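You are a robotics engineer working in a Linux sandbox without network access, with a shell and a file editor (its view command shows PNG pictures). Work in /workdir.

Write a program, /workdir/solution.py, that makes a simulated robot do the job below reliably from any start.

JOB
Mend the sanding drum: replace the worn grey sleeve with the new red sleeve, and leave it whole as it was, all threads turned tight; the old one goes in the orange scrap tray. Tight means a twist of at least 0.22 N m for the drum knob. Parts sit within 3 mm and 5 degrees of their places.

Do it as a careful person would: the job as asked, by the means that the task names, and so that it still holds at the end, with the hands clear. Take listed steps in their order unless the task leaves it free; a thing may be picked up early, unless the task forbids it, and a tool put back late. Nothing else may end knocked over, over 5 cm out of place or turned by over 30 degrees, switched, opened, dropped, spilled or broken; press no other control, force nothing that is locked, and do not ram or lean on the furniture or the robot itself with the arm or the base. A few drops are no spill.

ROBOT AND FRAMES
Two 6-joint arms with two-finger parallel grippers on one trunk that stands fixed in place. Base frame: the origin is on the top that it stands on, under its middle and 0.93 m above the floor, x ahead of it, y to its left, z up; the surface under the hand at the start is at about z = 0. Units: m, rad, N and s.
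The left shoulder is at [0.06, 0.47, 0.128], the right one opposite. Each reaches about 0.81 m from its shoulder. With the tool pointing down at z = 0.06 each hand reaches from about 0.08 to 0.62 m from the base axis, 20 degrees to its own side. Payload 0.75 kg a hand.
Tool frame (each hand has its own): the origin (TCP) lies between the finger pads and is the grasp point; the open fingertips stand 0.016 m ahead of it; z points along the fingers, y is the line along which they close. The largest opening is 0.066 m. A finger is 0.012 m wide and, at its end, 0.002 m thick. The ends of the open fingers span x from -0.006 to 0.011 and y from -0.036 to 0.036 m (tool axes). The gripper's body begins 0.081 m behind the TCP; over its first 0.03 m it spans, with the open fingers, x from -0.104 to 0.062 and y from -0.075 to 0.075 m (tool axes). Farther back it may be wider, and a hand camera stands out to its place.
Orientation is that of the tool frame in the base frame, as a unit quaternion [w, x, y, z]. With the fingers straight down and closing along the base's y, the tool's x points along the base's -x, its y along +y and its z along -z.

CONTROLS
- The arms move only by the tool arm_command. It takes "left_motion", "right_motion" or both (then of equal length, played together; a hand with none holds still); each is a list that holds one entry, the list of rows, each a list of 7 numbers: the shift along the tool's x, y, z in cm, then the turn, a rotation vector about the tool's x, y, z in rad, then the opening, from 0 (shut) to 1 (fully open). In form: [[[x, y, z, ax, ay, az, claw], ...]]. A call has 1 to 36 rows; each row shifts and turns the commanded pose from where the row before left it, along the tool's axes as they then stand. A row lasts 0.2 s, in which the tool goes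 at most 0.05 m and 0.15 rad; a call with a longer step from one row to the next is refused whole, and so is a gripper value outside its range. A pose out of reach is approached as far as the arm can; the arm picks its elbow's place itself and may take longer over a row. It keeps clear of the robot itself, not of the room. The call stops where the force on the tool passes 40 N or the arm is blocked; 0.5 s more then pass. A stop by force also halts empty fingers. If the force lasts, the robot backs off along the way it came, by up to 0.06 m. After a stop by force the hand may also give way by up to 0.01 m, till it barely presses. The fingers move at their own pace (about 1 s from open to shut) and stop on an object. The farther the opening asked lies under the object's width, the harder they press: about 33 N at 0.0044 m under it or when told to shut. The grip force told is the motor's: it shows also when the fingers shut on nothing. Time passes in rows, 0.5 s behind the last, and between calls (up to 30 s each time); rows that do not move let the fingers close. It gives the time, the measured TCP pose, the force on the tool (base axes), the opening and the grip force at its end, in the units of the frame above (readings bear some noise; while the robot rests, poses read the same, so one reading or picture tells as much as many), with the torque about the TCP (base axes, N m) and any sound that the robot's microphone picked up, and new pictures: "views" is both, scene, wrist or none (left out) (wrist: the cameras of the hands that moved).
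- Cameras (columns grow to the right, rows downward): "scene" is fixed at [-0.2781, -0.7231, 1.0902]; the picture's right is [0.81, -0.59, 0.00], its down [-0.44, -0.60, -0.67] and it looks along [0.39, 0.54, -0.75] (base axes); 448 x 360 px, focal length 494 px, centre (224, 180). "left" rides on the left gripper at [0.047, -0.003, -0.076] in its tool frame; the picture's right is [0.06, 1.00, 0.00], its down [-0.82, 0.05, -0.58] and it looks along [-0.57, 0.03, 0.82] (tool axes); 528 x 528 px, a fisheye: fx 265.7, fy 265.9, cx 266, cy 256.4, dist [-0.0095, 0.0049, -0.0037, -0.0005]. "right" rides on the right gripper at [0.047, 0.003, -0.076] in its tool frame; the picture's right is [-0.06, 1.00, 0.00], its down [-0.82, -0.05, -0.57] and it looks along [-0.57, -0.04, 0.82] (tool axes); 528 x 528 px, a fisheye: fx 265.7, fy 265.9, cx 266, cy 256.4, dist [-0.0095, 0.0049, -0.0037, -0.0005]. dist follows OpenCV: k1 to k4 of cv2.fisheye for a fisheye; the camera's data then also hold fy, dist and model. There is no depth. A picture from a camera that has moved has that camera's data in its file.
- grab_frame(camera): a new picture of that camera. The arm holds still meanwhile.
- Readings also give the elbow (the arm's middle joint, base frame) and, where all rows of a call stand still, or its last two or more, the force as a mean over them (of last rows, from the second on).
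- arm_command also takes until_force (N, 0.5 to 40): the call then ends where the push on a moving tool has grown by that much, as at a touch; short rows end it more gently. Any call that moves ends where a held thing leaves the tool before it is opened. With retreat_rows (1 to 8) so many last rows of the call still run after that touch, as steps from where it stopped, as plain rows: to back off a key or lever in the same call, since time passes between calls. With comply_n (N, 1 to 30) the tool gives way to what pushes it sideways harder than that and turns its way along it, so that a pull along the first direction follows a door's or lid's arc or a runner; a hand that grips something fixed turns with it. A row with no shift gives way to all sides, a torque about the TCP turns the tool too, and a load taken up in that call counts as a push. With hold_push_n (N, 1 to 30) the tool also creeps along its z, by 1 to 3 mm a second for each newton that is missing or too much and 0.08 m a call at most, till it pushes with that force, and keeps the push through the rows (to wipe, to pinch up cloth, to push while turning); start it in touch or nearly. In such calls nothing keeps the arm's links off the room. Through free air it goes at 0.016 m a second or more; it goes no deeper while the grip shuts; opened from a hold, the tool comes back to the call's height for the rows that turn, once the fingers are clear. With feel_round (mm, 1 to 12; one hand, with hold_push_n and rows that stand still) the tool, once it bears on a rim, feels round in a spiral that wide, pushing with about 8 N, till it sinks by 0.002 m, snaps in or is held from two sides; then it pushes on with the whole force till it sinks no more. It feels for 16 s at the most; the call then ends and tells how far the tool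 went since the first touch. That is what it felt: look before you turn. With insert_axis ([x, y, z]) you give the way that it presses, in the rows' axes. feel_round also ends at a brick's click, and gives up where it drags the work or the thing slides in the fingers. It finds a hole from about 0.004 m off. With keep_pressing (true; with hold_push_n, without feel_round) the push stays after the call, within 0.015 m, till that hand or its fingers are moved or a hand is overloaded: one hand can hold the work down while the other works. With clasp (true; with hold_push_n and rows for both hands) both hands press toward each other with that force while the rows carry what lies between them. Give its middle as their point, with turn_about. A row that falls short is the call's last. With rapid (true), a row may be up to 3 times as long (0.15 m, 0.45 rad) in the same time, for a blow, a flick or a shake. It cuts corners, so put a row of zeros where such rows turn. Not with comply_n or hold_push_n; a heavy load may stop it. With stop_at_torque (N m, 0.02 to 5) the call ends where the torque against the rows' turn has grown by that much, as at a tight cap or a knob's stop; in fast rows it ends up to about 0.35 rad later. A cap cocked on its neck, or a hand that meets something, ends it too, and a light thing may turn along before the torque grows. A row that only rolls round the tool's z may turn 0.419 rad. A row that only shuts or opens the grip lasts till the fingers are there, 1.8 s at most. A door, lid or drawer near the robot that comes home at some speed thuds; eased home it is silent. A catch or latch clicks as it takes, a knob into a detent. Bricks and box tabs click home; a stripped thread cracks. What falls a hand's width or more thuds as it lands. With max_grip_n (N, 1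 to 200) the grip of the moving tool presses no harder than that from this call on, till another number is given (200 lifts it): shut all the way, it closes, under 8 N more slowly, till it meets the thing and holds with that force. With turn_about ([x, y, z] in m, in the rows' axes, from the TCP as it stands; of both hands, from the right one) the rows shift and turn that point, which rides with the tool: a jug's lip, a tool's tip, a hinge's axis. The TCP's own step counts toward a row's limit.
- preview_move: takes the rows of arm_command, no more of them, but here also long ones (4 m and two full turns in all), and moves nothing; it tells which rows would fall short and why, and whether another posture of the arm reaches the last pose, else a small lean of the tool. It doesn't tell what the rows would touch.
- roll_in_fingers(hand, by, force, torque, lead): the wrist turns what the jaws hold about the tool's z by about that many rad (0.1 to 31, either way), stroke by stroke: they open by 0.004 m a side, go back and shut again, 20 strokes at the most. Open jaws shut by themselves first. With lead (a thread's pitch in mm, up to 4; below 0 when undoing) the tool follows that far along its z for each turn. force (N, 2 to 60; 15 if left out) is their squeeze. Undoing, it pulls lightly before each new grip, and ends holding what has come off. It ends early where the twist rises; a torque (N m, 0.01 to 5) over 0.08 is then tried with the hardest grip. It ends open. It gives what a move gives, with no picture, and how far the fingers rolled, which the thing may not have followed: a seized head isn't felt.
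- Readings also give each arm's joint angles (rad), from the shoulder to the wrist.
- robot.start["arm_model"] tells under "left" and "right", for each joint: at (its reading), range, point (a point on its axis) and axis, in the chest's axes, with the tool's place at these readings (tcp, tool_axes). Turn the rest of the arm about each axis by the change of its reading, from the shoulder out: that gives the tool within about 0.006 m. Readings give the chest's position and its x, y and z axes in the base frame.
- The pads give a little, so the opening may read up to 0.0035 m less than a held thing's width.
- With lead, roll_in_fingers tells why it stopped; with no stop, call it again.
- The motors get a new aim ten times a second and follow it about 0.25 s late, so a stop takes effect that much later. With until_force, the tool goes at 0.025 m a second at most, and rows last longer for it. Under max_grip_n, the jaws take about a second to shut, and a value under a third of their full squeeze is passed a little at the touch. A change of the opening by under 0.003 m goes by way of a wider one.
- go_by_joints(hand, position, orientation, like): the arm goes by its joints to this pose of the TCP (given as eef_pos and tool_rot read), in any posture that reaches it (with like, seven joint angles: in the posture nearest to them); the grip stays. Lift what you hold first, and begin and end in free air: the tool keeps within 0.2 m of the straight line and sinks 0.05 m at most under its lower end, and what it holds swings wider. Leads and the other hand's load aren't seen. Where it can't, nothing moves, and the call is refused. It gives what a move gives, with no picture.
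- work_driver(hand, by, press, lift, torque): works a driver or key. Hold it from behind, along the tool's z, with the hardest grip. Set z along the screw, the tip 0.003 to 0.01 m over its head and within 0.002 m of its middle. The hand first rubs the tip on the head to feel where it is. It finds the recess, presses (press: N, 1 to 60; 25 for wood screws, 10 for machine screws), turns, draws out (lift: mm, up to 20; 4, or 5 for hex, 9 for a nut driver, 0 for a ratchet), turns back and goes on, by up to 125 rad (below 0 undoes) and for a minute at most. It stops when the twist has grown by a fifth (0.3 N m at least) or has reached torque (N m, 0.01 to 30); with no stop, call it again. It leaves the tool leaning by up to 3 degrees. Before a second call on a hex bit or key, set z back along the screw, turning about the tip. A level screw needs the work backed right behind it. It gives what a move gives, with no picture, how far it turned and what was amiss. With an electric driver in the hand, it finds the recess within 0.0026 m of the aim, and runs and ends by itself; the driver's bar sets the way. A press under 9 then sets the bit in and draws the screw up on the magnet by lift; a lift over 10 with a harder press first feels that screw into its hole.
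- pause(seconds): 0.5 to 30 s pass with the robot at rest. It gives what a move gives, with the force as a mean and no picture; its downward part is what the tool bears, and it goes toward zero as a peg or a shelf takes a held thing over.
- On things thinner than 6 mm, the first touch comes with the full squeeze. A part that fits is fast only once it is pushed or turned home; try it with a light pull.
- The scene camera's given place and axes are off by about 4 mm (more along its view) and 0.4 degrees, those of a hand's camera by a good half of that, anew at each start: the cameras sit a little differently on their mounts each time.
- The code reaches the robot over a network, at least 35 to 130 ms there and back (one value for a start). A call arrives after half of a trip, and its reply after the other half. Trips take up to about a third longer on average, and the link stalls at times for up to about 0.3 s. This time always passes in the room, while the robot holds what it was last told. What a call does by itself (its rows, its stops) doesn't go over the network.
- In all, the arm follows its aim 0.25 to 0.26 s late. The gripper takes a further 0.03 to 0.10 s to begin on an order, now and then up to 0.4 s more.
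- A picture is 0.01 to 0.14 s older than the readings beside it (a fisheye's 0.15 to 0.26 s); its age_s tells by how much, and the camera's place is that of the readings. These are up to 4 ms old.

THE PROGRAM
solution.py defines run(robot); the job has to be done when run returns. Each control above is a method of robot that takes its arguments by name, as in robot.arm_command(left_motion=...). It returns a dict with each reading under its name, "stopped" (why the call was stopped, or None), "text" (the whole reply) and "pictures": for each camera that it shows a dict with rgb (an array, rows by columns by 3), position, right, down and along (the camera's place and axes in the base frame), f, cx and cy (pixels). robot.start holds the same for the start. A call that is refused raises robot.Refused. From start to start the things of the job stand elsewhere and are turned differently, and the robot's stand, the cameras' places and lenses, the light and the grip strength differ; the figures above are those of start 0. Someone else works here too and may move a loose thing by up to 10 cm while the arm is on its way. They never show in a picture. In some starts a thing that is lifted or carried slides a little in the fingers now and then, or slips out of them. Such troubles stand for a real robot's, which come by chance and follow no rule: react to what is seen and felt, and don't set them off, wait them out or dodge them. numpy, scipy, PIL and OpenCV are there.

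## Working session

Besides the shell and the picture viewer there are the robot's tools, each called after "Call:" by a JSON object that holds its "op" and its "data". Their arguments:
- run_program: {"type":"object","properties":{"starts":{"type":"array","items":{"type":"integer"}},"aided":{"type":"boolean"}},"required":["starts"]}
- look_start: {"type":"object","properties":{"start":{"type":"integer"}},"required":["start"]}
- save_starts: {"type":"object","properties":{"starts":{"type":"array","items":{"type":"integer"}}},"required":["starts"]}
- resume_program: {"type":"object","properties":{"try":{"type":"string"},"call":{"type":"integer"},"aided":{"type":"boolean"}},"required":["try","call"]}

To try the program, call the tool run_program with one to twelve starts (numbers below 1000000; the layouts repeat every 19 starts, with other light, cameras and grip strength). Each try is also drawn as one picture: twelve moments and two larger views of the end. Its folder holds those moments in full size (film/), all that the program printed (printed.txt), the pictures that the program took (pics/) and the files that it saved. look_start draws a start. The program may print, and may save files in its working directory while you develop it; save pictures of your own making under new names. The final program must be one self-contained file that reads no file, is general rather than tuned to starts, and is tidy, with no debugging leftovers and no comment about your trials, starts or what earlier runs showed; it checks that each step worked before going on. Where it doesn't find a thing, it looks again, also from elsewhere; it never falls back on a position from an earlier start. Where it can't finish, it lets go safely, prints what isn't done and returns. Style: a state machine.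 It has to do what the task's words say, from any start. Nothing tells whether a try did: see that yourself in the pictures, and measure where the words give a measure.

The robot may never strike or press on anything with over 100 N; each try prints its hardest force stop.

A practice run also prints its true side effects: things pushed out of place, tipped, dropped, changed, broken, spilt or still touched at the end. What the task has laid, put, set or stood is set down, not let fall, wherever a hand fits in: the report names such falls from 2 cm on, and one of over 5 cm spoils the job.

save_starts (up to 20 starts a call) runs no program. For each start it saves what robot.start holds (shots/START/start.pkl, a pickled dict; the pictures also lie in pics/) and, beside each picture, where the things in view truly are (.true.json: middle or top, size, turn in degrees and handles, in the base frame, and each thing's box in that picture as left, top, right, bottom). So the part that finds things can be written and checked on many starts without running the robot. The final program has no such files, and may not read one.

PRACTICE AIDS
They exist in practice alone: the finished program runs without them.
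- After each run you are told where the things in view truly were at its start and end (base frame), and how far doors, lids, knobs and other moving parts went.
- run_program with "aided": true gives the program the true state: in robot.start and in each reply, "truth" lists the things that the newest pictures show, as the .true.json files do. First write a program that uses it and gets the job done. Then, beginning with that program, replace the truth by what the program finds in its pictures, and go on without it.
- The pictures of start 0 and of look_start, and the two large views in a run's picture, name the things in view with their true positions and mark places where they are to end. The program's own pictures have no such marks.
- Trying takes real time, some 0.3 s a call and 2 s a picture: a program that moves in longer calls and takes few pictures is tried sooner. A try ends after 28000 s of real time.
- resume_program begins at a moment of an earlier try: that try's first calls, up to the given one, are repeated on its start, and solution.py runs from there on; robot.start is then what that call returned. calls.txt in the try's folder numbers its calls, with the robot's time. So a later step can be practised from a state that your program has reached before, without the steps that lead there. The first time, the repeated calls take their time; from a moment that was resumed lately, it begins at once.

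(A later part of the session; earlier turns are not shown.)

```bash
cd /workdir && cat src/2_shape.py
```

```text
# ---------------------------------------------------------------- parts

def loop(radius, z, count=48):
    """Points and tangents of a level ring; radius may be a function of the angle."""
    a = np.arange(count) * 2 * np.pi / count + np.array([[0], [1e-3]])
    r = radius(a) if callable(radius) else radius
    P = np.stack([r * np.cos(a), r * np.sin(a), np.full(a.shape, z)], -1)
    return P[0], unit(P[1] - P[0])


class Shape:
    """A thing that is round about its z axis, the origin in the middle of its underside (given in mm).

    rings:  (radius, z, side) of its edges; side is 1 or -1 where only the near or far half shows
    solids: (inner radius, outer radius, z from, z to, has a smooth side) of its bulk
    paint:  (radius, z, colour) of rings on its surface, the telling colour first
    period: the turn after which its outline repeats, if that is not a circle
    """

    def __init__(self, rings=(), solids=(), paint=(), period=0.0):
        self.rings, self.solids, self.paint, self.period = list(rings), list(solids), list(paint), period
        self.height = max(s[3] for s in self.solids) / 1000
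        self.middle = UP * self.height / 2
        self.dots = np.array([loop(r, z, 24)[0] / 1000 for r, z, _ in self.paint]).reshape(-1, 3)
        self.tints = np.repeat([name for _, _, name in self.paint], 24)

    def carrying(self, other, z):
        z *= 1000
        return Shape(self.rings + [(r, h + z, side) for r, h, side in other.rings],
                     self.solids + [(a, b, lo + z, hi + z, side) for a, b, lo, hi, side in other.solids],
                     self.paint + [(r, h + z, name) for r, h, name in other.paint if name != 'tan'])

    def hides(self, X, eye):
        """Whether the part stands between the eye and the points X (all in its own frame)."""
        X = X * 1000
        d = eye * 1000 - X
        d[:, 2] += 1e-9
        nearest = -(X[:, :2] * d[:, :2]).sum(1) / ((d[:, :2] ** 2).sum(1) + 1e-12)
        hidden = np.zeros(len(X), bool)
        for inner, outer, lo, hi, _ in self.solids:
            a, b = np.sort([(lo + 0.3 - X[:, 2]) / d[:, 2], (hi - 0.3 - X[:, 2]) / d[:, 2]], 0).clip(0, 1)
            r = [np.linalg.norm(X[:, :2] + s[:, None] * d[:, :2], axis=1) for s in (a, b, nearest.clip(a, b))]
            hidden |= (b > a) & (r[2] < outer - 0.4) & (np.maximum(r[0], r[1]) > inner + 0.4)
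        return hidden

    def slivers(self, eye):
        """Which dots of paint lie on a sleeve's wall that is seen too steeply to show its colour."""
        sight = eye - self.dots
        breadth = (unit(self.dots * [1, 1, 0]) * sight).sum(1) / (sight * sight).sum(1)
        return np.isin(self.tints, SLEEVES) & (breadth < 0.7)

    def edges(self, eye):
        """Points and tangents of the edges and outlines that face the eye."""
        parts = []
        for r, z, side in self.rings:
            P, T = loop(r, z, 72 if callable(r) else int(np.clip(2.5 * r, 24, 72)))
            keep = side * (np.cross(T, UP) * (eye * 1000 - P)).sum(1) >= 0
            parts.append((P[keep], T[keep]))
        bearing, distance = np.arctan2(eye[1], eye[0]), np.hypot(*eye[:2]) * 1000
        for _, r, lo, hi, side in self.solids:
            if side and distance > 1.3 * r:
                z = np.linspace(lo, hi, int((hi - lo) / 5) + 2)[1:-1, None]
                for a in bearing + np.array([1, -1]) * np.arccos(r / distance):
                    parts.append((z * UP + [r * np.cos(a), r * np.sin(a), 0], np.tile(UP, (len(z), 1))))
        P, T = (np.concatenate(x) for x in zip(*parts))
        return P / 1000, T


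def star(a):
    return 19.0 - 2.3 * np.cos(6 * a)


def oblong(length, width):
    return lambda a: ((np.cos(a) / length) ** 16 + (np.sin(a) / width) ** 16) ** (-1 / 16)


def sleeve(colour):
    return Shape(rings=[(25.7, 38, 0), (23.8, 38, 0), (25.7, 0, 1), (23.8, 0, -1)],
                 solids=[(23.8, 25.7, 0, 38, True)],
                 paint=[(25.7, 12, colour), (25.7, 26, colour), (23.8, 12, 'tan'), (23.8, 28, 'tan')])


SLEEVES = ('grey', 'red', 'yellow')
SHAPES = {
    'stand': Shape(rings=[(62, 0, 1), (61.8, 14.5, 0), (25.4, 35, 1)],
                   solids=[(0, 62, 0, 14.5, False), (0, 25.4, 32, 147, False)],
                   paint=[(57, 15, 'blue'), (44, 15, 'blue'), (33, 15, 'blue')]),
    'tray': Shape(rings=[(oblong(60, 50), 27, 0), (oblong(58, 48), 2, 1)],
                  solids=[(0, 46, 0, 4, False)],
                  paint=[(oblong(57, 47), 27, 'orange'), (oblong(54, 44), 2, 'orange'),
                         (oblong(64, 54), 27, 'not orange'), (oblong(63, 53), 0, 'not orange')], period=np.pi),
    **{colour: sleeve(colour) for colour in SLEEVES},
    'washer': Shape(rings=[(25.6, 2.4, -1), (25.5, 0, 1), (12.5, 12.2, 0), (4.4, 12, 0), (4.4, 0, -1)],
                    solids=[(4.4, 25.5, 0, 2.4, False), (4.4, 12.5, 2.4, 12, False)],
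                    paint=[(21, 2.4, 'steel'), (17, 2.4, 'steel'), (9, 12, 'steel')]),
    'knob': Shape(rings=[(star, 21, -1), (star, 13, 1), (5.9, 23, 0), (4.2, 23, 0)],
                  solids=[(4, 11, 0, 12, False), (4, 16.7, 12, 23, False)],
                  paint=[(13, 23, 'black'), (9, 23, 'black'), (5, 23, 'brass')], period=np.pi / 3),
}
BARE_STAND = Shape(rings=[(62, 0, 1), (61.8, 14.5, 0), (25.4, 35, 0), (21.2, 112, -1), (3.8, 135, 0)],
                   solids=[(0, 62, 0, 14.5, False), (0, 25.4, 32, 35, False), (0, 22.3, 35, 111, True),
                           (0, 4, 111, 135, True)],
                   paint=[(55, 15, 'blue'), (44, 15, 'blue'), (22.3, 55, 'black'), (22.3, 95, 'black'),
                          (14, 112, 'black')])
KNOB_ROOM = Shape(solids=[(0, 11, 0, 12, False), (0, 21.5, 12, 31, False)])
SEATS = (0.036, 0.074, 0.112, 0.124)    # heights of the parts on the stand, from the lowest up
CORE_TOP, STUD_TOP = 0.112, 0.135
TRAY_FLOOR = 0.004


def entry_of(name):
    """The height on the stand at which a part begins to slide on."""
    return CORE_TOP if name in SLEEVES else STUD_TOP


def drum(stack):
    """The stand with these parts on it. The knob, whose height and turn vary, only hides."""
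    shape = BARE_STAND
    for name, seat in zip(stack, SEATS):
        shape = shape.carrying(KNOB_ROOM if name == 'knob' else SHAPES[name], seat)
    return shape


class Sighting:
    """A shape at a pose (p, R), compared with one view. Other sightings may hide a part of it."""

    def __init__(self, view, shape, p, R=np.eye(3), behind=()):
        self.view, self.shape, self.behind = view, shape, behind
        self.p, self.R = np.array(p, float), R
        self.agree = 0.0                # share of the visible edges that the fit explains

    @property
    def middle(self):
        return self.p + self.R @ self.shape.middle

    def on_axis(self, z):
        return self.p + self.R[:, 2] * z

    def eye(self):
        return (self.view.t - self.p) @ self.R

    def visible(self, local):
        X = local @ self.R.T + self.p
        seen = self.view.shows(X) & ~self.shape.hides(local, self.eye())
        for other in self.behind:
            seen &= ~other.shape.hides((X - other.p) @ other.R, other.eye())
        return seen

    def edges(self):
        P, T = self.shape.edges(self.eye())
        seen = self.visible(P)
        return P[seen], T[seen]

    def exposed(self):
        """The share of its edges that neither other things nor the picture's border cut off."""
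        P, _ = self.shape.edges(self.eye())
        return self.visible(P).sum() / max(np.sum(~self.shape.hides(P, self.eye())), 1)

    def search(self, shifts, turns, sigma, axes=np.eye(3)):
        """The best fit that starts from here or from one of these shifts and turns about the middle."""
        ranked = []
        for turn in turns:
            R = rot(turn) @ self.R
            p = self.middle - R @ self.shape.middle
            turned = Sighting(self.view, self.shape, p, R, self.behind)
            P, T = turned.edges()
            if len(P) >= 20:
                P, T = (x[::len(P) // 100 + 1] @ R.T for x in (P, T))
                _, n = self.view.normals(P + p, T)
                score = self.view.edge_score(self.view.project(P + (p + shifts)[:, None]), n).mean(1)
                score += turned.match(shifts)
                ranked.append((score.max(), p + shifts[score.argmax()], R))
        ranked.sort(key=lambda row: -row[0])
        starts = [row[1:] for row in ranked[:3]] + [(self.p, self.R)]
        fits = [Sighting(self.view, self.shape, p, R, self.behind).refine(sigma, axes) for p, R in starts]
        return max(fits, key=Sighting.score)

    def search_level(self, half, heights=(0.0,), turn=np.pi):
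        """The best fit of a thing that rests about here: up to half away, at one of the heights, and turned."""
        step = 0.007 * np.linalg.norm(self.view.t - self.middle)
        turn = min(turn, self.shape.period / 2)
        return self.search(grid(span(half, step), span(half, step), heights), np.outer(span(turn, 0.12), UP),
                           [0.004, 0.004, 0.001, 0.004, 0.004, 0.1 if turn else 1e-4])

    def refine(self, sigma, axes=np.eye(3)):
        """Fit the pose to the edges; sigma tells how far it may go along and about the axes."""
        centre, R0 = self.middle, self.R
        x = np.zeros(6)

        def pose(x):
            R = rot(axes @ x[3:]) @ R0
            return centre + axes @ x[:3] - R @ self.shape.middle, R

        def residual(d):
            p, R = pose(x + d)
            return ((self.view.project(P[good] @ R.T + p) - seen[good]) * n[good]).sum(1)

        for reach, scale in ((4, 2), (3, 1), (2, 0.7)):
            P, T = self.edges()
            if len(P) < 20:
                return self
            uv, n = self.view.normals(P @ self.R.T + self.p, T @ self.R.T)
            offset, good = self.view.nearest_edges(uv, n, reach)
            seen = uv + offset[:, None] * n
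            for _ in range(3):
                d, r = robust_step(residual, x, sigma, scale)
                x = x + d
            self.p, self.R = pose(x)
        self.agree = np.sum(np.abs(r) < 1.0) / len(P)
        return self

    def paint(self, shifts):
        """Where its dots of paint that are in sight fall in the picture after each shift, and their colours."""
        seen = self.visible(self.shape.dots) & ~self.shape.slivers(self.eye())
        uv = self.view.project(self.shape.dots[seen] @ self.R.T + (self.p + shifts)[:, None])
        return uv, self.shape.tints[seen]

    def colours(self, shifts=np.zeros((1, 3))):
        """For each colour of the shape that is in sight, how well the picture matches it after each shift."""
        uv, names = self.paint(shifts)
        return {name: self.view.sample(self.view.colour(name), uv[:, names == name]).mean(1)
                for name in dict.fromkeys(names) if np.sum(names == name) > 3}

    def looks(self, *colours):
        """Which of these colours the picture shows most where the telling colour should be."""
        uv, names = self.paint(np.zeros((1, 3)))
        uv = uv[0, names == self.shape.tints[0]]
        return max(colours, key=lambda colour: self.view.sample(self.view.colour(colour), uv).sum())

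    def match(self, shifts=np.zeros((1, 3))):
        """How well its colours match as a whole after each shift, from 0 to 1."""
        found = list(self.colours(shifts).values())
        return np.exp(np.log(np.add(found, 0.01)).mean(0)) if found else np.zeros(len(shifts))

    def telling(self):
        """Whether the colour that tells it from the other things is in sight."""
        return self.shape.tints[0] in self.colours()

    def score(self):
        return self.agree + self.match()[0]

    def sure(self, least=0.92):
        telling = self.colours().get(self.shape.tints[0], [1.0])[0]
        return self.agree > least / 2 and self.score() > least and self.match()[0] > 0.15 and telling > 0.2


def find(view, shape, spots, behind=(), R=np.eye(3)):
    """Sightings of a shape near any of the spots, the best first: by colour, then by outline."""
    shifts = grid(span(0.018, 0.006), span(0.018, 0.006), [0.0])
    tiles = [Sighting(view, shape, p, R, behind) for p in spots[view.shows(spots)]]
    tiles = [tile for tile in tiles if tile.telling()]
    if not tiles:
        return []
    places = np.concatenate([tile.p + shifts for tile in tiles])
    scores = np.concatenate([tile.match(shifts) for tile in tiles])
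    fits = []
    while len(fits) < 5 and scores.max() > max([0.1] + [fit.match()[0] / 2 for fit in fits if fit.sure()]):
        best = places[scores.argmax()]
        scores[apart(places, best) < 0.03] = 0
        fits.append(Sighting(view, shape, best, R, behind).search_level(0.016))
    fits = [fit for fit in fits if fit.exposed() > 0.75 and fit.telling() and fit.sure(1.15)]
    return sorted(fits, key=lambda fit: -fit.score())
```

```bash
cd /workdir && cat src/3_arm.py src/4_plan.py
```

```text
# ---------------------------------------------------------------- arms

class Trouble(Exception):
    """A step did not go as it should."""


class Arm:
    """One arm and its camera. Its true pose is the pose read plus an offset that the pictures measure."""

    JOINTS = [0, 1, 3, 4, 5, 6]
    TRAIL = np.array([0.004, 0.021, 0.006, 0.004, 0.005, 0.004])   # of each joint behind its aim
    STRETCH = 0.599                     # longest way from shoulder to wrist that is used
    ROLL_LIMIT = 2.95
    WIDEST = 0.066

    def __init__(self, robot, side):
        self.robot, self.side = robot, side
        self.sign = 1 if side == 'left' else -1
        model, chest = robot.start['arm_model'][side], np.array(robot.start['chest position'])
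        at, axes, points = (np.array(model[key])[self.JOINTS] for key in ('at', 'axis', 'point'))
        self.tcp, self.tool = model['tcp'] + chest, orthonormal(np.transpose(model['tool_axes']))
        self.senses = np.r_[np.ones(5), -np.sign(axes[5] @ self.tool[:, 2])]     # both last joints count alike
        self.zero, self.axes, self.points = at * self.senses, unit(axes) * self.senses[:, None], points + chest
        self.shoulder, self.wrist = self.points[1], (self.points[4] - self.tcp) @ self.tool
        self.read(robot.start)
        self.aim, self.trail, self.claw = self.q, self.TRAIL, 1.0
        self.shift, self.twist = np.zeros(3), np.zeros(3)          # the offset, in the arm's upright plane
        self.mounts, self.located_at = [], None

    def read(self, reply):
        self.q = np.array(reply[self.side + '_joint angles'])[self.JOINTS] * self.senses
        self.read_p = np.array(reply[self.side + '_eef_pos'])
        self.read_R = Rotation.from_quat(np.roll(reply[self.side + '_tool_rot'], -1)).as_matrix()
        self.opening = reply[self.side + '_opening']
        self.torque = abs(np.dot(reply[self.side + '_torque'], self.read_R[:, 2]))

    def bearing(self, p):
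        return np.arctan2(p[..., 1] - self.shoulder[1], p[..., 0] - self.shoulder[0])

    def plane(self, p):
        return rot(UP * self.bearing(p))

    @property
    def p(self):
        return self.read_p + self.plane(self.read_p) @ self.shift

    @property
    def R(self):
        return rot(self.plane(self.read_p) @ self.twist) @ self.read_R

    # kinematics

    def forward(self, q):
        """The tool's pose and the Jacobian at these joint angles."""
        R, t, axes, points = np.eye(3), np.zeros(3), [], []
        for axis, point, angle in zip(self.axes, self.points, q - self.zero):
            axes.append(R @ axis)
            points.append(R @ point + t)
            turn = rot(axis * angle)
            t, R = t + R @ (point - turn @ point), R @ turn
        p, axes = R @ self.tcp + t, np.array(axes)
        return p, R @ self.tool, np.vstack([np.cross(axes, p - points).T, axes.T])

    def inverse(self, p, R, q):
        for _ in range(40):
            now_p, now_R, J = self.forward(q)
            error = np.r_[p - now_p, rotvec(R @ now_R.T)]
            if np.abs(error).max() < 1e-5:
                return q
            step = np.linalg.solve(J.T @ J + 1e-6 * np.eye(6), J.T @ error)
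            q = q + step * min(1, 0.3 / np.abs(step).max())
            q[2] = max(q[2], 0.1)
        raise Trouble('a pose is out of reach')

    def spare(self, p, R):
        """How much farther the arm could stretch at this pose (or at these points)."""
        plane = self.plane(p.reshape(-1, 3).mean(0))
        wrist = p - plane @ self.shift + rot(-plane @ self.twist) @ R @ self.wrist
        return self.STRETCH - np.linalg.norm(wrist - self.shoulder, axis=-1)

    def joints_for(self, p, R, q):
        """Joint angles near q for a true pose; where the arm is too short, the tool leans outward."""
        plane = self.plane(p)
        for lean in np.arange(0, 0.9, 0.005):
            leaning = rot(-plane[:, 1] * lean) @ R
            if self.spare(p, leaning) >= 0:
                break
        model_p, model_R, _ = self.forward(self.q)
        return self.inverse(p - plane @ self.shift + model_p - self.read_p,
                            rot(-plane @ self.twist) @ leaning @ self.read_R.T @ model_R, q)

    # motion

    def send(self, rows, **options):
        """Play rows of shifts and turns; returns why the arm stopped short, or None."""
        for first in range(0, len(rows), 36):
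            motion = [[*map(float, row), self.claw] for row in rows[first:first + 36]]
            reply = self.robot.arm_command(**{self.side + '_motion': [motion]}, **options)
            self.read(reply)
            if reply['stopped']:
                self.aim = self.q
                return reply['stopped']
        return None

    def move(self, *poses, step=0.025, touching=False):
        """Go through these poses in straight lines; with touching, something may end the move early."""
        path, p0, R0 = [self.q], self.p, self.R
        for p, R in poses:
            M = R0.T @ R
            roll = np.arctan2(M[1, 0] - M[0, 1], M[0, 0] + M[1, 1])
            swing = rotvec(M @ rot(-UP * roll))
            last_joint = path[-1][5] - roll - self.bearing(p) + self.bearing(p0)
            roll += last_joint - wrap(last_joint)
            n = int(max(np.linalg.norm(p - p0) / step, np.hypot(np.linalg.norm(swing), roll) / 0.12)) + 1
            for u in np.r_[np.arange(1, n), [n - 0.4, n - 0.12, n] if n > 2 else n] / n:
                path.append(self.joints_for(p0 + (p - p0) * u, R0 @ rot(swing * u) @ rot(UP * roll * u), path[-1]))
            p0, R0 = p, R
        self.follow(path[1:], touching)

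    def follow(self, path, touching):
        """Lead each joint along the path by as much as its friction will hold it back."""
        start = reached = self.q
        before = lead = self.aim - self.q
        way, run, aims = np.zeros(6), np.zeros(6), [self.aim]
        for q in path:
            moves = np.abs(q - reached) > 0.0012
            new_way = np.where(moves, np.sign(q - reached), way)
            run = np.where(new_way == way, run, 0) + np.abs(q - reached) * moves
            way, reached = new_way, np.where(moves, q, reached)
            lead = np.where(moves, way * self.trail, lead)
            aims.append(reached + lead)
        poses, rows = [self.forward(q)[:2] for q in aims], []
        for (a, A), (b, B) in zip(poses, poses[1:]):
            turn = rotvec(A.T @ B)
            n = int(max(np.linalg.norm(b - a) / 0.048, np.linalg.norm(turn) / 0.148)) + 1
            rows += [np.r_[(b - a) @ A @ rot(turn * k / n) * 100, turn] / n for k in range(n)]
        stopped = self.send(rows + [np.zeros(6)])
        if stopped and not touching:
            raise Trouble(f'the {self.side} arm stopped: {stopped}')
        lead = np.zeros(6) if stopped else aims[-1] - self.q
        if not touching:
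            slid = (run > 0.006) & (np.abs(self.q - start) > 0.002)
            learnt = np.clip(self.trail + 0.25 * (way * lead - self.trail), 0.5 * self.TRAIL, 1.8 * self.TRAIL)
            self.trail = np.where(slid & (way * before < -0.6 * self.trail), learnt, self.trail)
            lead = np.where(slid, way * self.trail, np.clip(lead, -self.trail, self.trail))
        self.aim = self.q + lead

    def settle(self, p, R, within=0.0007, tries=5):
        """Correct the pose in small moves till the readings agree with it."""
        for _ in range(tries):
            turn = np.linalg.norm(rotvec(self.R @ R.T)) if self.spare(p, R) > 0 else 0
            if apart(self.p, p) < within and abs(self.p[2] - p[2]) < max(within, 0.0015) and turn < 0.015:
                return
            self.move((p, R), step=0.01)

    def roll(self, angle, step=0.4, **options):
        """Turn about the fingers, clockwise seen from behind them; returns why it stopped short, or None."""
        n = int(abs(angle) / step) + 1
        self.aim = self.aim - [0, 0, 0, 0, 0, angle]
        return self.send([np.r_[np.zeros(5), angle / n]] * n + [np.zeros(6)], **options)

    def wait(self, rows=3):
        self.send([np.zeros(6)] * rows)

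    def jaws(self, width):
        self.claw = min(width / self.WIDEST, 1.0)
        self.wait()
        if self.opening < width - 0.003:
            self.wait()
        self.aim = self.q + np.clip(self.aim - self.q, -self.trail, self.trail)

    # camera

    def snap(self):
        return self.robot.grab_frame(camera=self.side)['pictures'][self.side]

    def calibrate(self, picture):
        """Find how the camera sits on the hand; the fingers must be open and empty."""
        self.mounts.append(View(picture).fit_mount(self.read_p, self.read_R, self.opening))
        best = max(quality for _, _, quality in self.mounts)
        good = [(t, R) for t, R, quality in self.mounts if quality > best - 0.1]
        self.mount_t = np.median([t for t, _ in good], 0)
        self.mount_R = orthonormal(np.median([R for _, R in good], 0))

    def view_from(self, picture, p, R, opening):
        view = View(picture)
        view.t, view.R = p + R @ self.mount_t, R @ self.mount_R
        view.hide_fingers(p, R, opening)
        return view

    def tool_in(self, view):
        R = view.R @ self.mount_R.T
        return view.t - R @ self.mount_t, R

    def adopt(self, view, read_p, read_R):
        """Take the offset from a located view and the readings that went with it."""
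        (p, R), plane = self.tool_in(view), self.plane(read_p)
        self.shift, self.twist = (p - read_p) @ plane, rotvec(R @ read_R.T) @ plane
        self.located_at = read_p

    def look(self, board):
        """A new view, located against the board; the arm's offset is renewed from it."""
        picture = self.snap()
        view = self.view_from(picture, self.p, self.R, self.opening)
        guess = view.t, view.R
        doubt = 0.008 + 0.1 * np.linalg.norm(self.read_p - self.located_at)
        if board.locate(view, min(doubt, 0.04)) >= 25:
            self.adopt(view, self.read_p, self.read_R)
        else:
            view.t, view.R = guess
        return view


# ---------------------------------------------------------------- where and how to take hold

PINCH = np.array([0.002, 0.0, 0.012])   # the point of the tool that goes onto a part's axis
TRAVEL_Z = 0.215                        # the hand clears the drum here, also with a sleeve in it

# For each part: height of the pinch point, its width in the fingers, and the opening to come and go with.
Hold = namedtuple('Hold', 'height width opening')
HOLDS = {**dict.fromkeys(SLEEVES, Hold(0.027, 0.0495, 0.066)),
         'washer': Hold(0.0105, 0.024, 0.042), 'knob': Hold(0.017, 0.0345, 0.056)}

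# One carrying of a part: the arm, its lean, its yaw at both ends, and where to ('stand', 'tray' or a point).
Leg = namedtuple('Leg', 'cost arm lean yaw_from yaw_to to')

HAND = np.concatenate([
    grid([-0.003, 0.008], [-0.036, 0.036], [0.017]),
    grid([-0.014, 0.015], [-0.049, 0.049], [-0.015]),
    grid([-0.026, 0.021], [-0.065, -0.035, 0.035, 0.065], [-0.046]),
    grid([0.03, 0.065], [-0.02, 0.02], [-0.06]),
    grid(np.linspace(-0.104, 0.062, 7), np.linspace(-0.075, 0.075, 6), [-0.081])])


def grasp_point(name, p, R):
    """Where the TCP must be, with the tool turned as R, to hold the part that stands at p."""
    return p + UP * HOLDS[name].height - R @ (PINCH * [name != 'knob', 1, 1])


class Planner:
    """Chooses the arm, the hold and any stop on the way for carrying one part."""

    YAWS = np.radians(np.arange(-120, 121, 15))
    BLOCKS = {'stand': ((0.062, 0.015), (0.027, 0.15)), 'tray': ((0.072, 0.028),),
              'washer': ((0.026, 0.012),), 'knob': ((0.022, 0.023),),
              **dict.fromkeys(SLEEVES, ((0.026, 0.038),))}         # radius and height

    def __init__(self, arms, board, things, name):
        self.arms, self.board, self.name = arms, board, name
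        self.things = {key: pose[0] for key, pose in things.items() if key != name}
        self.leans = (0.0, 0.15, 0.3, 0.45, 0.6) if name in SLEEVES else (0.0, 0.15, 0.3)
        spots = board.spots(0.02, 0.04)
        room = {'stand': 0.11, 'tray': 0.115}
        self.spots = spots[np.all([apart(spots, p) > room.get(key, 0.085) for key, p in self.things.items()], 0)]

    def clearance(self, tcps, R, within):
        """The hand's least distance from the other things, the robot's mast and what stands behind the board."""
        X = tcps[:, None] + HAND @ R.T
        beyond = (X - self.board.p) @ self.board.R[:, 1] * np.sign(self.board.R[0, 1]) - BOARD_HALF[1]
        gaps = [apart(X, np.zeros(2)) - 0.045, 0.02 + 0.55 * X[..., 2] - beyond]
        gaps += [np.maximum(apart(X, p) - radius, X[..., 2] - p[2] - height)
                 for key, p in self.things.items() if key != within for radius, height in self.BLOCKS[key]]
        return np.min(gaps, (0, 2))

    def costs(self, points, within=None):
        """For each arm and lean: the cost of holding the part at each of the points, and the best yaw."""
        table = {}
        for lean in self.leans:
            rows = {arm: [] for arm in self.arms}
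            for yaw in self.YAWS:
                R = down(yaw, lean)
                tcps = grasp_point(self.name, points, R)
                gap = self.clearance(tcps, R, within)
                common = 3 * lean + 0.4 * abs(yaw) + 40 * np.maximum(0.025 - gap, 0) + 100 * (gap < 0.003)
                for arm in self.arms:
                    if within == 'stand':
                        spare = arm.spare(at_height(tcps[0], 0.17)[None], R)
                        cost = common + 5 * lean + 100 * (lean > (0.3 if self.name in SLEEVES else 0))
                    else:
                        spare = arm.spare(tcps + UP * 0.03, R)
                        cost = common + 100 * (spare < 0.005)
                    rows[arm].append(cost + 50 * np.maximum(0.025 - spare, 0)
                                     + 100 * (np.abs(wrap(yaw - arm.bearing(points))) > 2.4))
            for arm in self.arms:
                table[arm, lean] = np.min(rows[arm], 0), self.YAWS[np.argmin(rows[arm], 0)]
        return table

    def route(self, source, goal, direct=True, held=None):
        """The first leg of the best way; source and goal are each a point and the thing it lies within.

        Without direct, the part is to wait on the board first. held is the arm and lean that have it now.
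        """
        start, end = (self.costs(p[None], within) for p, within in (source, goal))
        if held:
            start = {held: ([0.0], [0.0])}
        legs = [Leg(start[key][0][0] + end[key][0][0], *key, start[key][1][0], end[key][1][0], goal[1])
                for key in start if direct]
        if len(self.spots) and min([leg.cost for leg in legs] + [np.inf]) > 2:
            stop = self.costs(self.spots)
            onward = np.min([stop[key][0] + end[key][0] for key in end], 0) + 2 + apart(self.spots, goal[0])
            if not direct:
                onward = onward - 1.5 * np.minimum(np.abs(self.spots[:, 1]), 0.2)
            for key in start:
                cost = start[key][0][0] + stop[key][0] + onward
                k = cost.argmin()
                legs.append(Leg(cost[k], *key, start[key][1][0], stop[key][1][k], self.spots[k]))
        best = min(legs, key=lambda leg: leg.cost, default=None)
        if best is None or best.cost > 90:
            raise Trouble(f'there is no way to carry the {self.name}')
        return best
```

```bash
cd /workdir && head -c 29000 src/5_job.py
```

```text
# ---------------------------------------------------------------- the job

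HOME = np.array([0.33, 0.45, 0.29])     # of the left hand; the right one's is opposite
FIRST_LOOKS = ((0.26, 0.16), (0.34, 0.13))
FURTHER_LOOKS = ((0.2, 0.3), (0.42, 0.3))

SPANNER = 0.0362                        # opening that drives the knob's flats without dragging the stand
STROKE_START = 2.43                     # last joint's angle that leaves room for five sixths of a turn
LOOSE_RISE = 0.0061                     # the knob stands this far over its seat in the thread's first turn
SNUG_RISE = 0.0012                      # and this far when a stroke may bring it onto the washer
TIGHT_PEAK, TIGHT_LASTING = 0.6, 0.28   # twist read as the wrist stops, and after the pads have settled
MOST_TROUBLES = 20


class Job:
    """The state machine. A state is a method that does one step, checks it and returns the next state."""

    def __init__(self, robot):
        self.robot = robot
        self.arms = [Arm(robot, side) for side in ('left', 'right')]
        self.arm = self.arms[0]         # the arm at work
        self.board = None
        self.things = {}                # pose of the stand, the tray and each part that is off the stand
        self.stack = self.wanted = None  # parts on the stand from below: now, and at the end
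        self.part = self.leg = None     # what is being carried, and how
        self.grip = None                # its pose in the tool frame while the fingers hold it
        self.put_R = None               # how the tool is turned to put it down
        self.tight = False
        self.strokes = self.steps = self.troubles = 0
        self.failures = Trouble, robot.Refused, ValueError

    def run(self):
        state = self.find_board
        while state:
            try:
                state = state()
            except self.failures as trouble:
                print(f'Trouble in {state.__name__}: {trouble}')
                self.troubles += 1
                state = self.recover if self.troubles <= MOST_TROUBLES else self.give_up

    # ------------------------------------------------------------ moving about

    def travel(self, arm, p, R):
        """Up to the height of travel, across, and down to the pose."""
        poses = [(at_height(arm.p, TRAVEL_Z), arm.R)] if arm.p[2] < TRAVEL_Z - 0.01 else []
        poses += [(at_height(p, TRAVEL_Z), R)] if p[2] < TRAVEL_Z else []
        arm.move(*poses, (p, R), step=0.012 if self.grip and arm is self.arm else 0.03)

    def go_home(self, arm):
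        home = HOME * [1, arm.sign, 1]
        if np.linalg.norm(arm.p - home) > 0.03:
            self.travel(arm, home, down(0))

    def go_home_all(self):
        for arm in sorted(self.arms, key=lambda arm: arm is not self.arm):
            self.go_home(arm)

    def use(self, arm):
        """Put this arm to work, and the other out of its way."""
        self.go_home(self.arms[arm is self.arms[0]])
        self.arm = arm

    def pose_to_put(self, p, R):
        """The tool's pose near R that sets the held part upright on the point p."""
        local_p, local_R = self.grip
        axis = R @ local_R[:, 2]
        R = rot(unit(np.cross(axis, UP)) * np.arccos(np.clip(axis[2], -1, 1))) @ R
        return p - R @ local_p, R

    def let_go(self):
        self.arm.jaws(HOLDS[self.part].opening)
        self.grip = None

    # ------------------------------------------------------------ seeing

    def look(self):
        return self.arm.look(self.board)

    def shape(self, name):
        if name != 'stand' or self.stack is None:
            return SHAPES[name]
        return drum([part for part in self.stack if not (self.grip and part == self.part == 'knob')])

    def expect(self, view, name, front=()):
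        """The thing at its last known pose, with what may hide it."""
        if name != 'stand' and 'stand' in self.things:
            front = [*front, self.expect(view, 'stand')]
        return Sighting(view, self.shape(name), *self.things.get(name, (np.zeros(3), np.eye(3))), front)

    def in_tray(self, p):
        tray_p, tray_R = self.things.get('tray', (UP * np.nan, np.eye(3)))
        return bool(np.all(np.abs((p - tray_p) @ tray_R)[:2] < [0.04, 0.03]))

    def ground(self, p):
        """The point under p on the board or on the table."""
        return at_height(p, MAT_Z * (self.board.margin(p) > 0))

    def note(self, name, p, R):
        floor = self.things['tray'][0][2] + TRAY_FLOOR if name != 'tray' and self.in_tray(p) else self.ground(p)[2]
        self.things[name] = at_height(p, floor), rot(UP * np.arctan2(R[1, 0], R[0, 0]))

    def search(self, view, name, front, beyond):
        """The thing anywhere on the board, or so far beyond it, where no other thing is; or None."""
        behind = self.expect(view, name, front).behind
        taken = [(p, 0.07 if key == 'stand' else 0.035) for key, (p, _) in self.things.items()
                 if key != name and 'tray' not in (key, name)]
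        spots = np.array([self.ground(p) for p in self.board.spots(0.035, -beyond)])
        for fit in find(view, SHAPES[name], spots, behind):
            if all(apart(fit.p, p) > room for p, room in taken):
                self.note(name, fit.p, fit.R)
                return fit
        return None

    def track(self, view, name, front=(), heights=(0.0,)):
        """The thing at about its last place, which is noted anew; if it is gone it is forgotten."""
        expected = self.expect(view, name, front)
        fit = expected.search_level(0.006, heights, turn=0.12)
        if not fit.sure(1.15) or apart(fit.p, expected.p) > 0.005:
            fit = max(fit, expected.search_level(0.016, heights, turn=0.5), key=Sighting.score)
        if not fit.sure():
            del self.things[name]
            return None
        self.note(name, fit.p, fit.R)
        return fit

    def sight(self, view, name, front=(), heights=(0.0,)):
        fit = self.track(view, name, front, heights)
        if fit is None:
            raise Trouble(f'the {name} is not where it was')
        return fit

    def look_round(self, view, near, front=()):
        """See that the things around a point are still in their places."""
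        for name, (p, _) in list(self.things.items()):
            if apart(p, near) < 0.2 and self.expect(view, name, front).exposed() > 0.7:
                self.sight(view, name, front)

    def knob_on(self, stand):
        """The knob on the stand, and how far it stands over its seat; None if it is not there."""
        guess = Sighting(stand.view, SHAPES['knob'], stand.on_axis(SEATS[3] + 0.004))
        fit = guess.search(grid(span(0.001, 0.0005), span(0.001, 0.0005), span(0.006, 0.0015)),
                           np.outer(span(0.5, 0.1), UP), [0.0005, 0.0005, 0.004, 0.01, 0.01, 0.1])
        return (fit, fit.p[2] - self.things['stand'][0][2] - SEATS[3]) if fit.sure() else (None, None)

    def sight_part(self, view):
        """Where the part to be taken stands, on the board or on the stand, and how it is turned."""
        if self.part not in self.stack:
            fit = self.sight(view, self.part)
            return at_height(fit.p, self.things[self.part][0][2]), fit.R
        stand = self.sight(view, 'stand')
        seat = at_height(stand.on_axis(SEATS[self.stack.index(self.part)]), self.place_of(self.part)[0][2])
        if self.part != 'knob':
            return seat, np.eye(3)
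        knob, rise = self.knob_on(stand)
        if knob is None:
            raise Trouble('the knob is not on the stand')
        return seat + UP * rise, knob.R

    def see_held(self, view):
        """The part in the fingers; its pose in the tool frame is noted."""
        arm, shape = self.arm, SHAPES[self.part]
        if abs(arm.opening - HOLDS[self.part].width) > 0.007:
            raise Trouble(f'the {self.part} has left the fingers')
        core = [Sighting(view, BARE_STAND, self.things['stand'][0])] if 'stand' in self.things else []
        guess = Sighting(view, shape, arm.p + arm.R @ self.grip[0], arm.R @ self.grip[1], core)
        sight_axes = arm.R @ rot([0, -0.46, 0])
        sigma = [0.004, 0.001, 0.004, 0.02, 0.15, 0.1 if shape.period else 1e-4]
        fit = Sighting(view, shape, guess.p, guess.R, core).refine(sigma, arm.R)
        for far, enough in ((1, 0.9), (2.5, 0.62)):
            if fit.agree < enough:
                shifts = grid(span(0.007 * far, 0.0006), span(0.0006, 0.0006), span(0.008 * far, 0.002))
                turns = np.outer(span(0.24 * far, 0.06), arm.R[:, 1])
                other = guess.search(shifts @ sight_axes.T, turns, sigma, arm.R)
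                fit = other if other.agree > fit.agree + 0.04 else fit
        if fit.agree < 0.62:
            raise Trouble(f'the {self.part} does not sit right in the fingers')
        self.grip = (fit.p - arm.p) @ arm.R, arm.R.T @ fit.R
        return fit

    def held_over_stand(self, heights=(0.0,)):
        """The stand, and where the held part's underside is from the middle of the stand's foot."""
        view = self.look()
        held = self.see_held(view)
        stand = self.sight(view, 'stand', [held], heights)
        height = held.p[2] - stand.p[2]
        return stand, held.p - stand.on_axis(height) + UP * height

    # ------------------------------------------------------------ states: finding things

    def find_board(self):
        """Look from above with both hands, and fix the board where the two arms agree it is."""
        shots = []
        for arm in self.arms:
            arm.calibrate(self.robot.start['pictures'][arm.side])
        for looks in (FIRST_LOOKS, FURTHER_LOOKS):
            for arm in self.arms:
                self.use(arm)
                arm.jaws(arm.WIDEST)
                for x, y in looks:
                    self.travel(arm, np.array([x, y * arm.sign, HOME[2]]), down(0))
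                    picture = arm.snap()
                    arm.calibrate(picture)
                    shots.append((arm, picture, arm.read_p, arm.read_R, arm.opening))

            def locate_all(board):
                views = [arm.view_from(*shot) for arm, *shot in shots]
                return np.array([board.locate(view, 0.07) for view in views]), views, board

            boards = [board for arm, *shot in shots for board in Board.search(arm.view_from(*shot))[:2]]
            counts, views, board = max(map(locate_all, boards), key=lambda found: found[0].sum())
            good = np.flatnonzero(counts > 140)
            if {shots[k][0] for k in good} == set(self.arms):
                break
        else:
            raise Trouble('the kit board is not in sight')
        seen = np.array([complex(*shots[k][0].tool_in(views[k])[0][:2]) for k in good])
        read = np.array([complex(*shots[k][2][:2]) for k in good])
        turn = np.angle(np.vdot(seen - seen.mean(), read - read.mean()))
        centre = read.mean() + (complex(*board.p[:2]) - seen.mean()) * np.exp(1j * turn)
        counts, views, self.board = locate_all(Board(centre.real, centre.imag, board.yaw + turn))
        for k in good[np.argsort(counts[good])]:
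            shots[k][0].adopt(views[k], *shots[k][2:4])
        return self.survey

    def overviews(self):
        """Views from several places above the board, by each hand in turn or by the one that holds a part."""
        for x, y in ((-0.01, 0.15), (0.09, 0.17), (-0.08, 0.1), (0.02, 0.3), (0.0, 0.02)):
            for arm in [self.arm] if self.grip else sorted(self.arms, key=lambda arm: arm is not self.arm):
                self.use(arm)
                p = np.maximum(self.board.p + [x, y * arm.sign, 0], [0.19, -1, HOME[2]])
                self.travel(arm, p, down(0, self.leg.lean if self.grip else 0))
                view = self.look()
                yield view, [self.see_held(view)] if self.grip else []

    def read_stack(self, stand):
        """The parts on the stand, from below."""
        view, stack = stand.view, []
        for seat in SEATS[:2]:
            colour = Sighting(view, SHAPES['grey'], stand.on_axis(seat)).looks('black', *SLEEVES)
            if colour == 'black':
                return stack
            stack.append(colour)
        stand = Sighting(view, drum(stack), self.things['stand'][0]).search_level(0.003)
        if self.knob_on(stand)[0]:
            return stack + ['washer', 'knob']
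        top = Sighting(view, SHAPES['washer'], stand.on_axis(SEATS[2])).looks('black', 'steel')
        return stack + ['washer'] * (top == 'steel')

    def survey(self):
        """Find the stand, what is on it, the tray and all loose parts."""
        stack_read = bool(self.grip)
        for count, (view, front) in enumerate(chain(self.overviews(), self.overviews())):
            beyond = 0.01 if count < 2 else 0.1
            if not stack_read:
                stand = self.search(view, 'stand', front, beyond)
                if not (stand and 0.11 < apart(stand.p, view.t) < 0.25 and stand.exposed() > 0.9):
                    continue
                stack = self.read_stack(stand)
                if self.wanted is None and sorted(stack) != ['grey', 'knob', 'washer', 'yellow']:
                    continue
                self.stack, stack_read = stack, True
                self.wanted = self.wanted or [name.replace('grey', 'red') for name in stack]
            loose = [name for name in SHAPES if name not in self.stack + [self.part] * bool(self.grip)]
            self.things = {name: self.things[name] for name in loose if name in self.things}
            for name in list(self.things):
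                if self.expect(view, name, front).exposed() > 0.7:
                    self.track(view, name, front)
            if all([self.search(view, name, front, beyond) for name in loose if name not in self.things]):
                return self.plan
        print('Not all things are in sight.')
        return self.give_up

    # ------------------------------------------------------------ states: carrying parts

    def scrapped(self):
        return 'grey' in self.things and self.in_tray(self.things['grey'][0])

    def place_of(self, name):
        """A part's place, and the thing that it lies within."""
        if name in self.stack:
            return self.things['stand'][0] + UP * SEATS[self.stack.index(name)], 'stand'
        return self.things[name][0], None

    def plan(self):
        """Choose the next part and its way: down to the worn sleeve, that into the tray, then up again."""
        self.steps += 1
        if self.steps > 60:
            return self.give_up
        level = len(self.stack)
        in_order = self.stack == self.wanted[:level]
        if not self.grip:
            if not in_order:
                self.part = self.stack[-1]
            elif not self.scrapped():
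                self.part = 'grey'
            elif level < len(self.wanted):
                self.part = self.wanted[level]
            elif self.tight:
                return self.inspect
            else:
                self.part = 'knob'
        name = self.part
        if name == 'grey':
            goal = self.things['tray'][0], 'tray'
        else:
            goal = self.things['stand'][0] + UP * SEATS[self.wanted.index(name)], 'stand'
        direct = name == 'grey' or (in_order and self.scrapped() and self.wanted.index(name) in (level, level - 1))
        planner = Planner(self.arms, self.board, self.things, name)
        if self.grip:
            self.leg = planner.route(goal, goal, direct, (self.arm, self.leg.lean))
            return self.deliver
        self.leg = planner.route(self.place_of(name), goal, direct)
        self.use(self.leg.arm)
        self.strokes = 0
        if name == 'knob' and name in self.stack:
            return self.screw if in_order else self.unscrew
        return self.fetch

    def come_over(self, R):
        """Bring the open hand high over the part, and see that all is still where it was."""
        self.arm.jaws(HOLDS[self.part].opening)
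        place = self.place_of(self.part)[0]
        self.travel(self.arm, at_height(grasp_point(self.part, place, R), TRAVEL_Z), R)
        self.look_round(self.look(), place)

    def close_in(self, R):
        """Lower the open fingers to just over the part, look again, and go down round it."""
        arm, name = self.arm, self.part
        place = self.place_of(name)[0]
        over = UP * (SHAPES[name].height - HOLDS[name].height + 0.013 + 0.008 * (name == 'knob' and name in self.stack))
        arm.move((grasp_point(name, place, R) + over, R))
        p, turned = self.sight_part(self.look())
        if name == 'knob':
            R = self.square_to(turned, R)
        goal = grasp_point(name, p, R)
        arm.settle(goal + over - UP * 0.002, R, within=0.002, tries=3)
        arm.move((goal, R), step=0.006)
        arm.settle(goal, R, within=0.001)
        if abs(arm.p[2] - goal[2]) > 0.004:
            raise Trouble(f'the fingers do not get down round the {name}')
        return p, turned

    @staticmethod
    def square_to(knob_R, R):
        """The tool's turn near R at which the fingers meet two flats of the knob."""
        return rot(UP * wrap(np.arctan2(knob_R[1, 0], knob_R[0, 0]) - yaw_of(R), np.pi / 3)) @ R

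    def take_hold(self, p, turned):
        """Shut the fingers on the part that stands at p."""
        arm = self.arm
        arm.jaws(0)
        if abs(arm.opening - HOLDS[self.part].width) > 0.004:
            raise Trouble(f'the fingers have missed the {self.part}')
        local_p = (p - arm.p) @ arm.R
        local_R = arm.R.T @ turned
        self.grip = local_p - [0, (local_p + local_R @ SHAPES[self.part].middle)[1], 0], local_R

    def fetch(self):
        R = down(self.leg.yaw_from, self.leg.lean)
        self.come_over(R)
        self.take_hold(*self.close_in(R))
        return self.lift

    def lift(self):
        """Raise the part straight up, off the stand or the board, and see that it has come along."""
        arm, name = self.arm, self.part
        if name in self.stack:
            clear = self.things['stand'][0][2] + entry_of(name) + 0.003
            self.stack, self.tight = self.stack[:-1], False
        else:
            clear = self.things.pop(name)[0][2] + 0.008
        p, R = arm.p, arm.R
        for _ in range(3):
            arm.move((at_height(p, clear + 0.01 - (R @ self.grip[0])[2]), R), step=0.005)
            if self.see_held(self.look()).p[2] > clear:
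                return self.deliver
        raise Trouble(f'the {name} does not come up')

    def target(self):
        to = self.leg.to
        return self.things[to][0] + UP * TRAY_FLOOR * (to == 'tray') if isinstance(to, str) else to

    def deliver(self):
        """Carry the part to high over its place, and see that the place is as it was."""
        place = self.target()
        p, R = self.pose_to_put(place, down(self.leg.yaw_to, self.leg.lean))
        if self.part == 'knob' and self.bound_for('stand'):
            p, R = self.pose_to_put(place, down(self.arm.bearing(place) + STROKE_START))
        self.travel(self.arm, at_height(p, TRAVEL_Z), R)
        view = self.look()
        self.look_round(view, place, [self.see_held(view)])
        self.put_R = R
        return self.fit if self.bound_for('stand') else self.set_down

    def bound_for(self, name):
        return isinstance(self.leg.to, str) and self.leg.to == name

    def lower_and_release(self, place):
        arm = self.arm
        arm.settle(*self.pose_to_put(place + UP * 0.008, self.put_R), within=0.004, tries=2)
        p, R = self.pose_to_put(place, self.put_R)
        for _ in range(2):
            if arm.p[2] > p[2] + 0.003:
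                arm.move((at_height(arm.p, p[2] - 0.001), R), step=0.003, touching=True)
        self.note(self.part, arm.p + arm.R @ self.grip[0], arm.R @ self.grip[1])
        self.let_go()
        arm.move((arm.p + UP * 0.06, arm.R), step=0.012)

    def set_down(self):
        """Stand the part on the board or in the tray, and see that it stands there."""
        place = self.target()
        self.arm.move(self.pose_to_put(place + UP * 0.015, self.put_R), step=0.012)
        self.see_held(self.look())
        self.lower_and_release(place)
        self.sight(self.look(), self.part)
        return self.plan

    def fit(self):
        """Line the part up with the stand's axis and slide it down to its seat."""
        arm, name = self.arm, self.part
        entry = entry_of(name)
        within = 0.0013 if name in SLEEVES else 0.0007
        hover = self.pose_to_put(self.things['stand'][0] + UP * (entry + 0.005), self.put_R)
        for _ in range(5):
            arm.move((hover[0] + UP * 0.002, hover[1]), step=0.008)
            for _ in range(4):
                arm.settle(*hover, within=within)
                stand, offset = self.held_over_stand()
                hover = self.pose_to_put(stand.on_axis(entry + 0.003), self.put_R)
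                upright = tilt_of(arm.R @ self.grip[1]) < 0.04 or arm.spare(*hover) < 0
                if np.hypot(*offset[:2]) < 1.3 * within and offset[2] < entry + 0.006 and upright:
                    break
            arm.move((at_height(arm.p, hover[0][2] - 0.0105), hover[1]), step=0.002, touching=True)
            stand, offset = self.held_over_stand()
            if offset[2] < entry - (0.002 if name == 'knob' else 0.0035):
                break
        else:
            raise Trouble(f'the {name} does not go onto the stand')
        if name == 'knob':
            self.stack = self.stack + [name]
            self.strokes = 0
            return self.screw
        seat = SEATS[len(self.stack)]
        for _ in range(3):
            arm.move(self.pose_to_put(stand.on_axis(seat - 0.001), self.put_R), step=0.004, touching=True)
            stand, offset = self.held_over_stand()
            if offset[2] < seat + 0.002:
                break
        else:
            raise Trouble(f'the {name} does not go down to its seat')
        self.stack = self.stack + [name]
        self.let_go()
        arm.move((at_height(arm.p, TRAVEL_Z), arm.R), step=0.012)
        self.sight(self.look(), 'stand')
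        return self.plan

    # ------------------------------------------------------------ states: the knob

    def centre_on_knob(self, within):
        """Look, and set the open fingers square round the knob; returns its pose."""
        arm = self.arm
        p, turned = self.sight_part(self.look())
        R = down(yaw_of(arm.R))
        R = self.square_to(turned, R) if within < 0.001 else R
        arm.settle(grasp_point('knob', p, R), R, within)
        return p, turned

    def reach_knob(self, way):
        """Set the open fingers round the knob, wound back to turn it that way; returns its pose and rise."""
        arm = self.arm
        self.strokes += 1
        if self.strokes > 24:
            raise Trouble('the knob turns without end')
        seat = self.place_of('knob')[0]
        if apart(arm.p, seat) > 0.015 or arm.p[2] > seat[2] + 0.045:
            self.come_over(down(0))
            arm.roll(arm.q[5] - way * STROKE_START)
            p, turned = self.close_in(down(yaw_of(arm.R)))
        else:
            self.let_go()
            self.centre_on_knob(0.003)
            arm.roll(arm.q[5] - way * STROKE_START)
            p, turned = self.centre_on_knob(0.0008)
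        return p, turned, p[2] - seat[2]

    def unscrew(self):
        """One stroke that undoes the knob; at the thread's end with a firm hold and a try to lift it."""
        arm = self.arm
        p, turned, rise = self.reach_knob(-1)
        last = rise > LOOSE_RISE - 0.0015 * (self.strokes > 8)
        if last or rise < SNUG_RISE and self.strokes > 3:
            self.take_hold(p, turned)
        else:
            arm.jaws(SPANNER)
        if arm.roll(arm.q[5] - arm.ROLL_LIMIT, step=0.3, stop_at_torque=0.7) or not last:
            return self.unscrew
        low = arm.p, arm.R
        arm.move((arm.p + UP * 0.008, arm.R), step=0.002, touching=True)
        if self.held_over_stand(heights=(0, 0.004, 0.008))[1][2] > SEATS[3] + 0.0105:
            return self.lift
        arm.move(low, step=0.002, touching=True)
        return self.unscrew

    def screw(self):
        """One stroke that runs the knob down, with a firm hold at the thread's start and near the seat."""
        arm = self.arm
        if not self.grip or arm.q[5] < 0:
            p, turned, rise = self.reach_knob(1)
            if rise > 0.004 and self.strokes > 8:
                self.strokes = 0
                return self.unscrew
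            if SNUG_RISE < rise < LOOSE_RISE:
                arm.jaws(SPANNER)
            else:
                self.take_hold(p, turned)
            if rise > LOOSE_RISE:
                arm.move((arm.p - UP * 0.002, arm.R), step=0.002, touching=True)
        stopped = arm.roll(arm.q[5] + arm.ROLL_LIMIT, step=0.3, stop_at_torque=0.22)
        return self.tighten if stopped or arm.torque > 0.2 else self.screw

    def tighten(self):
        """Turn the seated knob on in small steps till the twist is well over what is asked."""
        arm = self.arm
        p, turned, rise = self.reach_knob(1)
        if rise > SNUG_RISE:
            return self.screw
        self.take_hold(p, turned)
        width, slipping = arm.opening, False
        while arm.q[5] > 0.3 - arm.ROLL_LIMIT and not self.tight and not slipping:
            stopped = arm.roll(0.25 if arm.torque < 0.2 else 0.1, step=0.06)
            first, slipping = arm.torque, stopped or arm.opening > width + 0.002
            if first > TIGHT_PEAK or slipping:
                arm.wait(12)
                self.tight = arm.torque > TIGHT_LASTING or first > (0.4 if slipping else 1.25 * TIGHT_PEAK)
        self.let_go()
        return self.plan if self.tight else self.tighten

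    # ------------------------------------------------------------ states: the end

    def inspect(self):
        """See that the drum is whole with its knob down, and that the worn sleeve is in the tray."""
        arm = self.arm
        arm.move((at_height(arm.p, TRAVEL_Z), arm.R), step=0.012)
        knob, rise = self.knob_on(self.sight(self.look(), 'stand'))
        if knob is None or rise > 0.0025:
            self.tight = False
            raise Trouble('the knob is not down on its seat')
        for view, _ in self.overviews():
            if min(self.expect(view, name).exposed() for name in ('tray', 'grey')) > 0.8:
                self.sight(view, 'tray')
                self.sight(view, 'grey')
                break
        return self.finish if self.scrapped() else self.plan

    def finish(self):
        self.go_home_all()
        print('Done: the drum has its new sleeve, the knob is tight and the worn sleeve is in the tray.')

    def get_clear(self):
        """Let go of all but a part that is being carried, and go straight up."""
        arm = self.arm
        if self.part and (not self.grip or self.part in self.stack or arm.opening < 0.01):
            self.let_go()
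        arm.move((at_height(arm.p, max(arm.p[2], TRAVEL_Z)), arm.R), step=0.008)

    def put_aside(self):
        """Set down on a free spot whatever the hand holds."""
        if self.grip:
            here = self.ground(self.arm.p), None
            planner = Planner(self.arms, self.board, self.things, self.part)
            leg = planner.route(here, here, False, (self.arm, self.leg.lean))
            p, self.put_R = self.pose_to_put(leg.to + UP * 0.03, down(leg.yaw_to, leg.lean))
            self.travel(self.arm, p, self.put_R)
            self.lower_and_release(leg.to)

    def recover(self):
        """Get clear, put down a part that sits badly in the fingers, and take stock anew."""
        if self.board is None:
            return self.find_board
        self.get_clear()
        if self.grip:
            try:
                self.see_held(self.look())
            except Trouble:
                self.get_clear()
                self.put_aside()
        return self.survey

    def give_up(self):
        """Put down what is held, get the hands clear and tell what is left to do."""
        for step in (self.get_clear, self.put_aside, self.go_home_all):
            try:
                step()
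            except self.failures as trouble:
                print(f'Trouble in {step.__name__}: {trouble}')
        stack = self.stack or []
        left = [f'put the {name} on the drum' for name in self.wanted or ['red'] if name not in stack]
        left += ['tighten the knob'] * (not self.tight) + ['put the grey in the tray'] * (not self.scrapped())
        print('Not done:', '; '.join(left) or 'the last check')


def run(robot):
    Job(robot).run()
```

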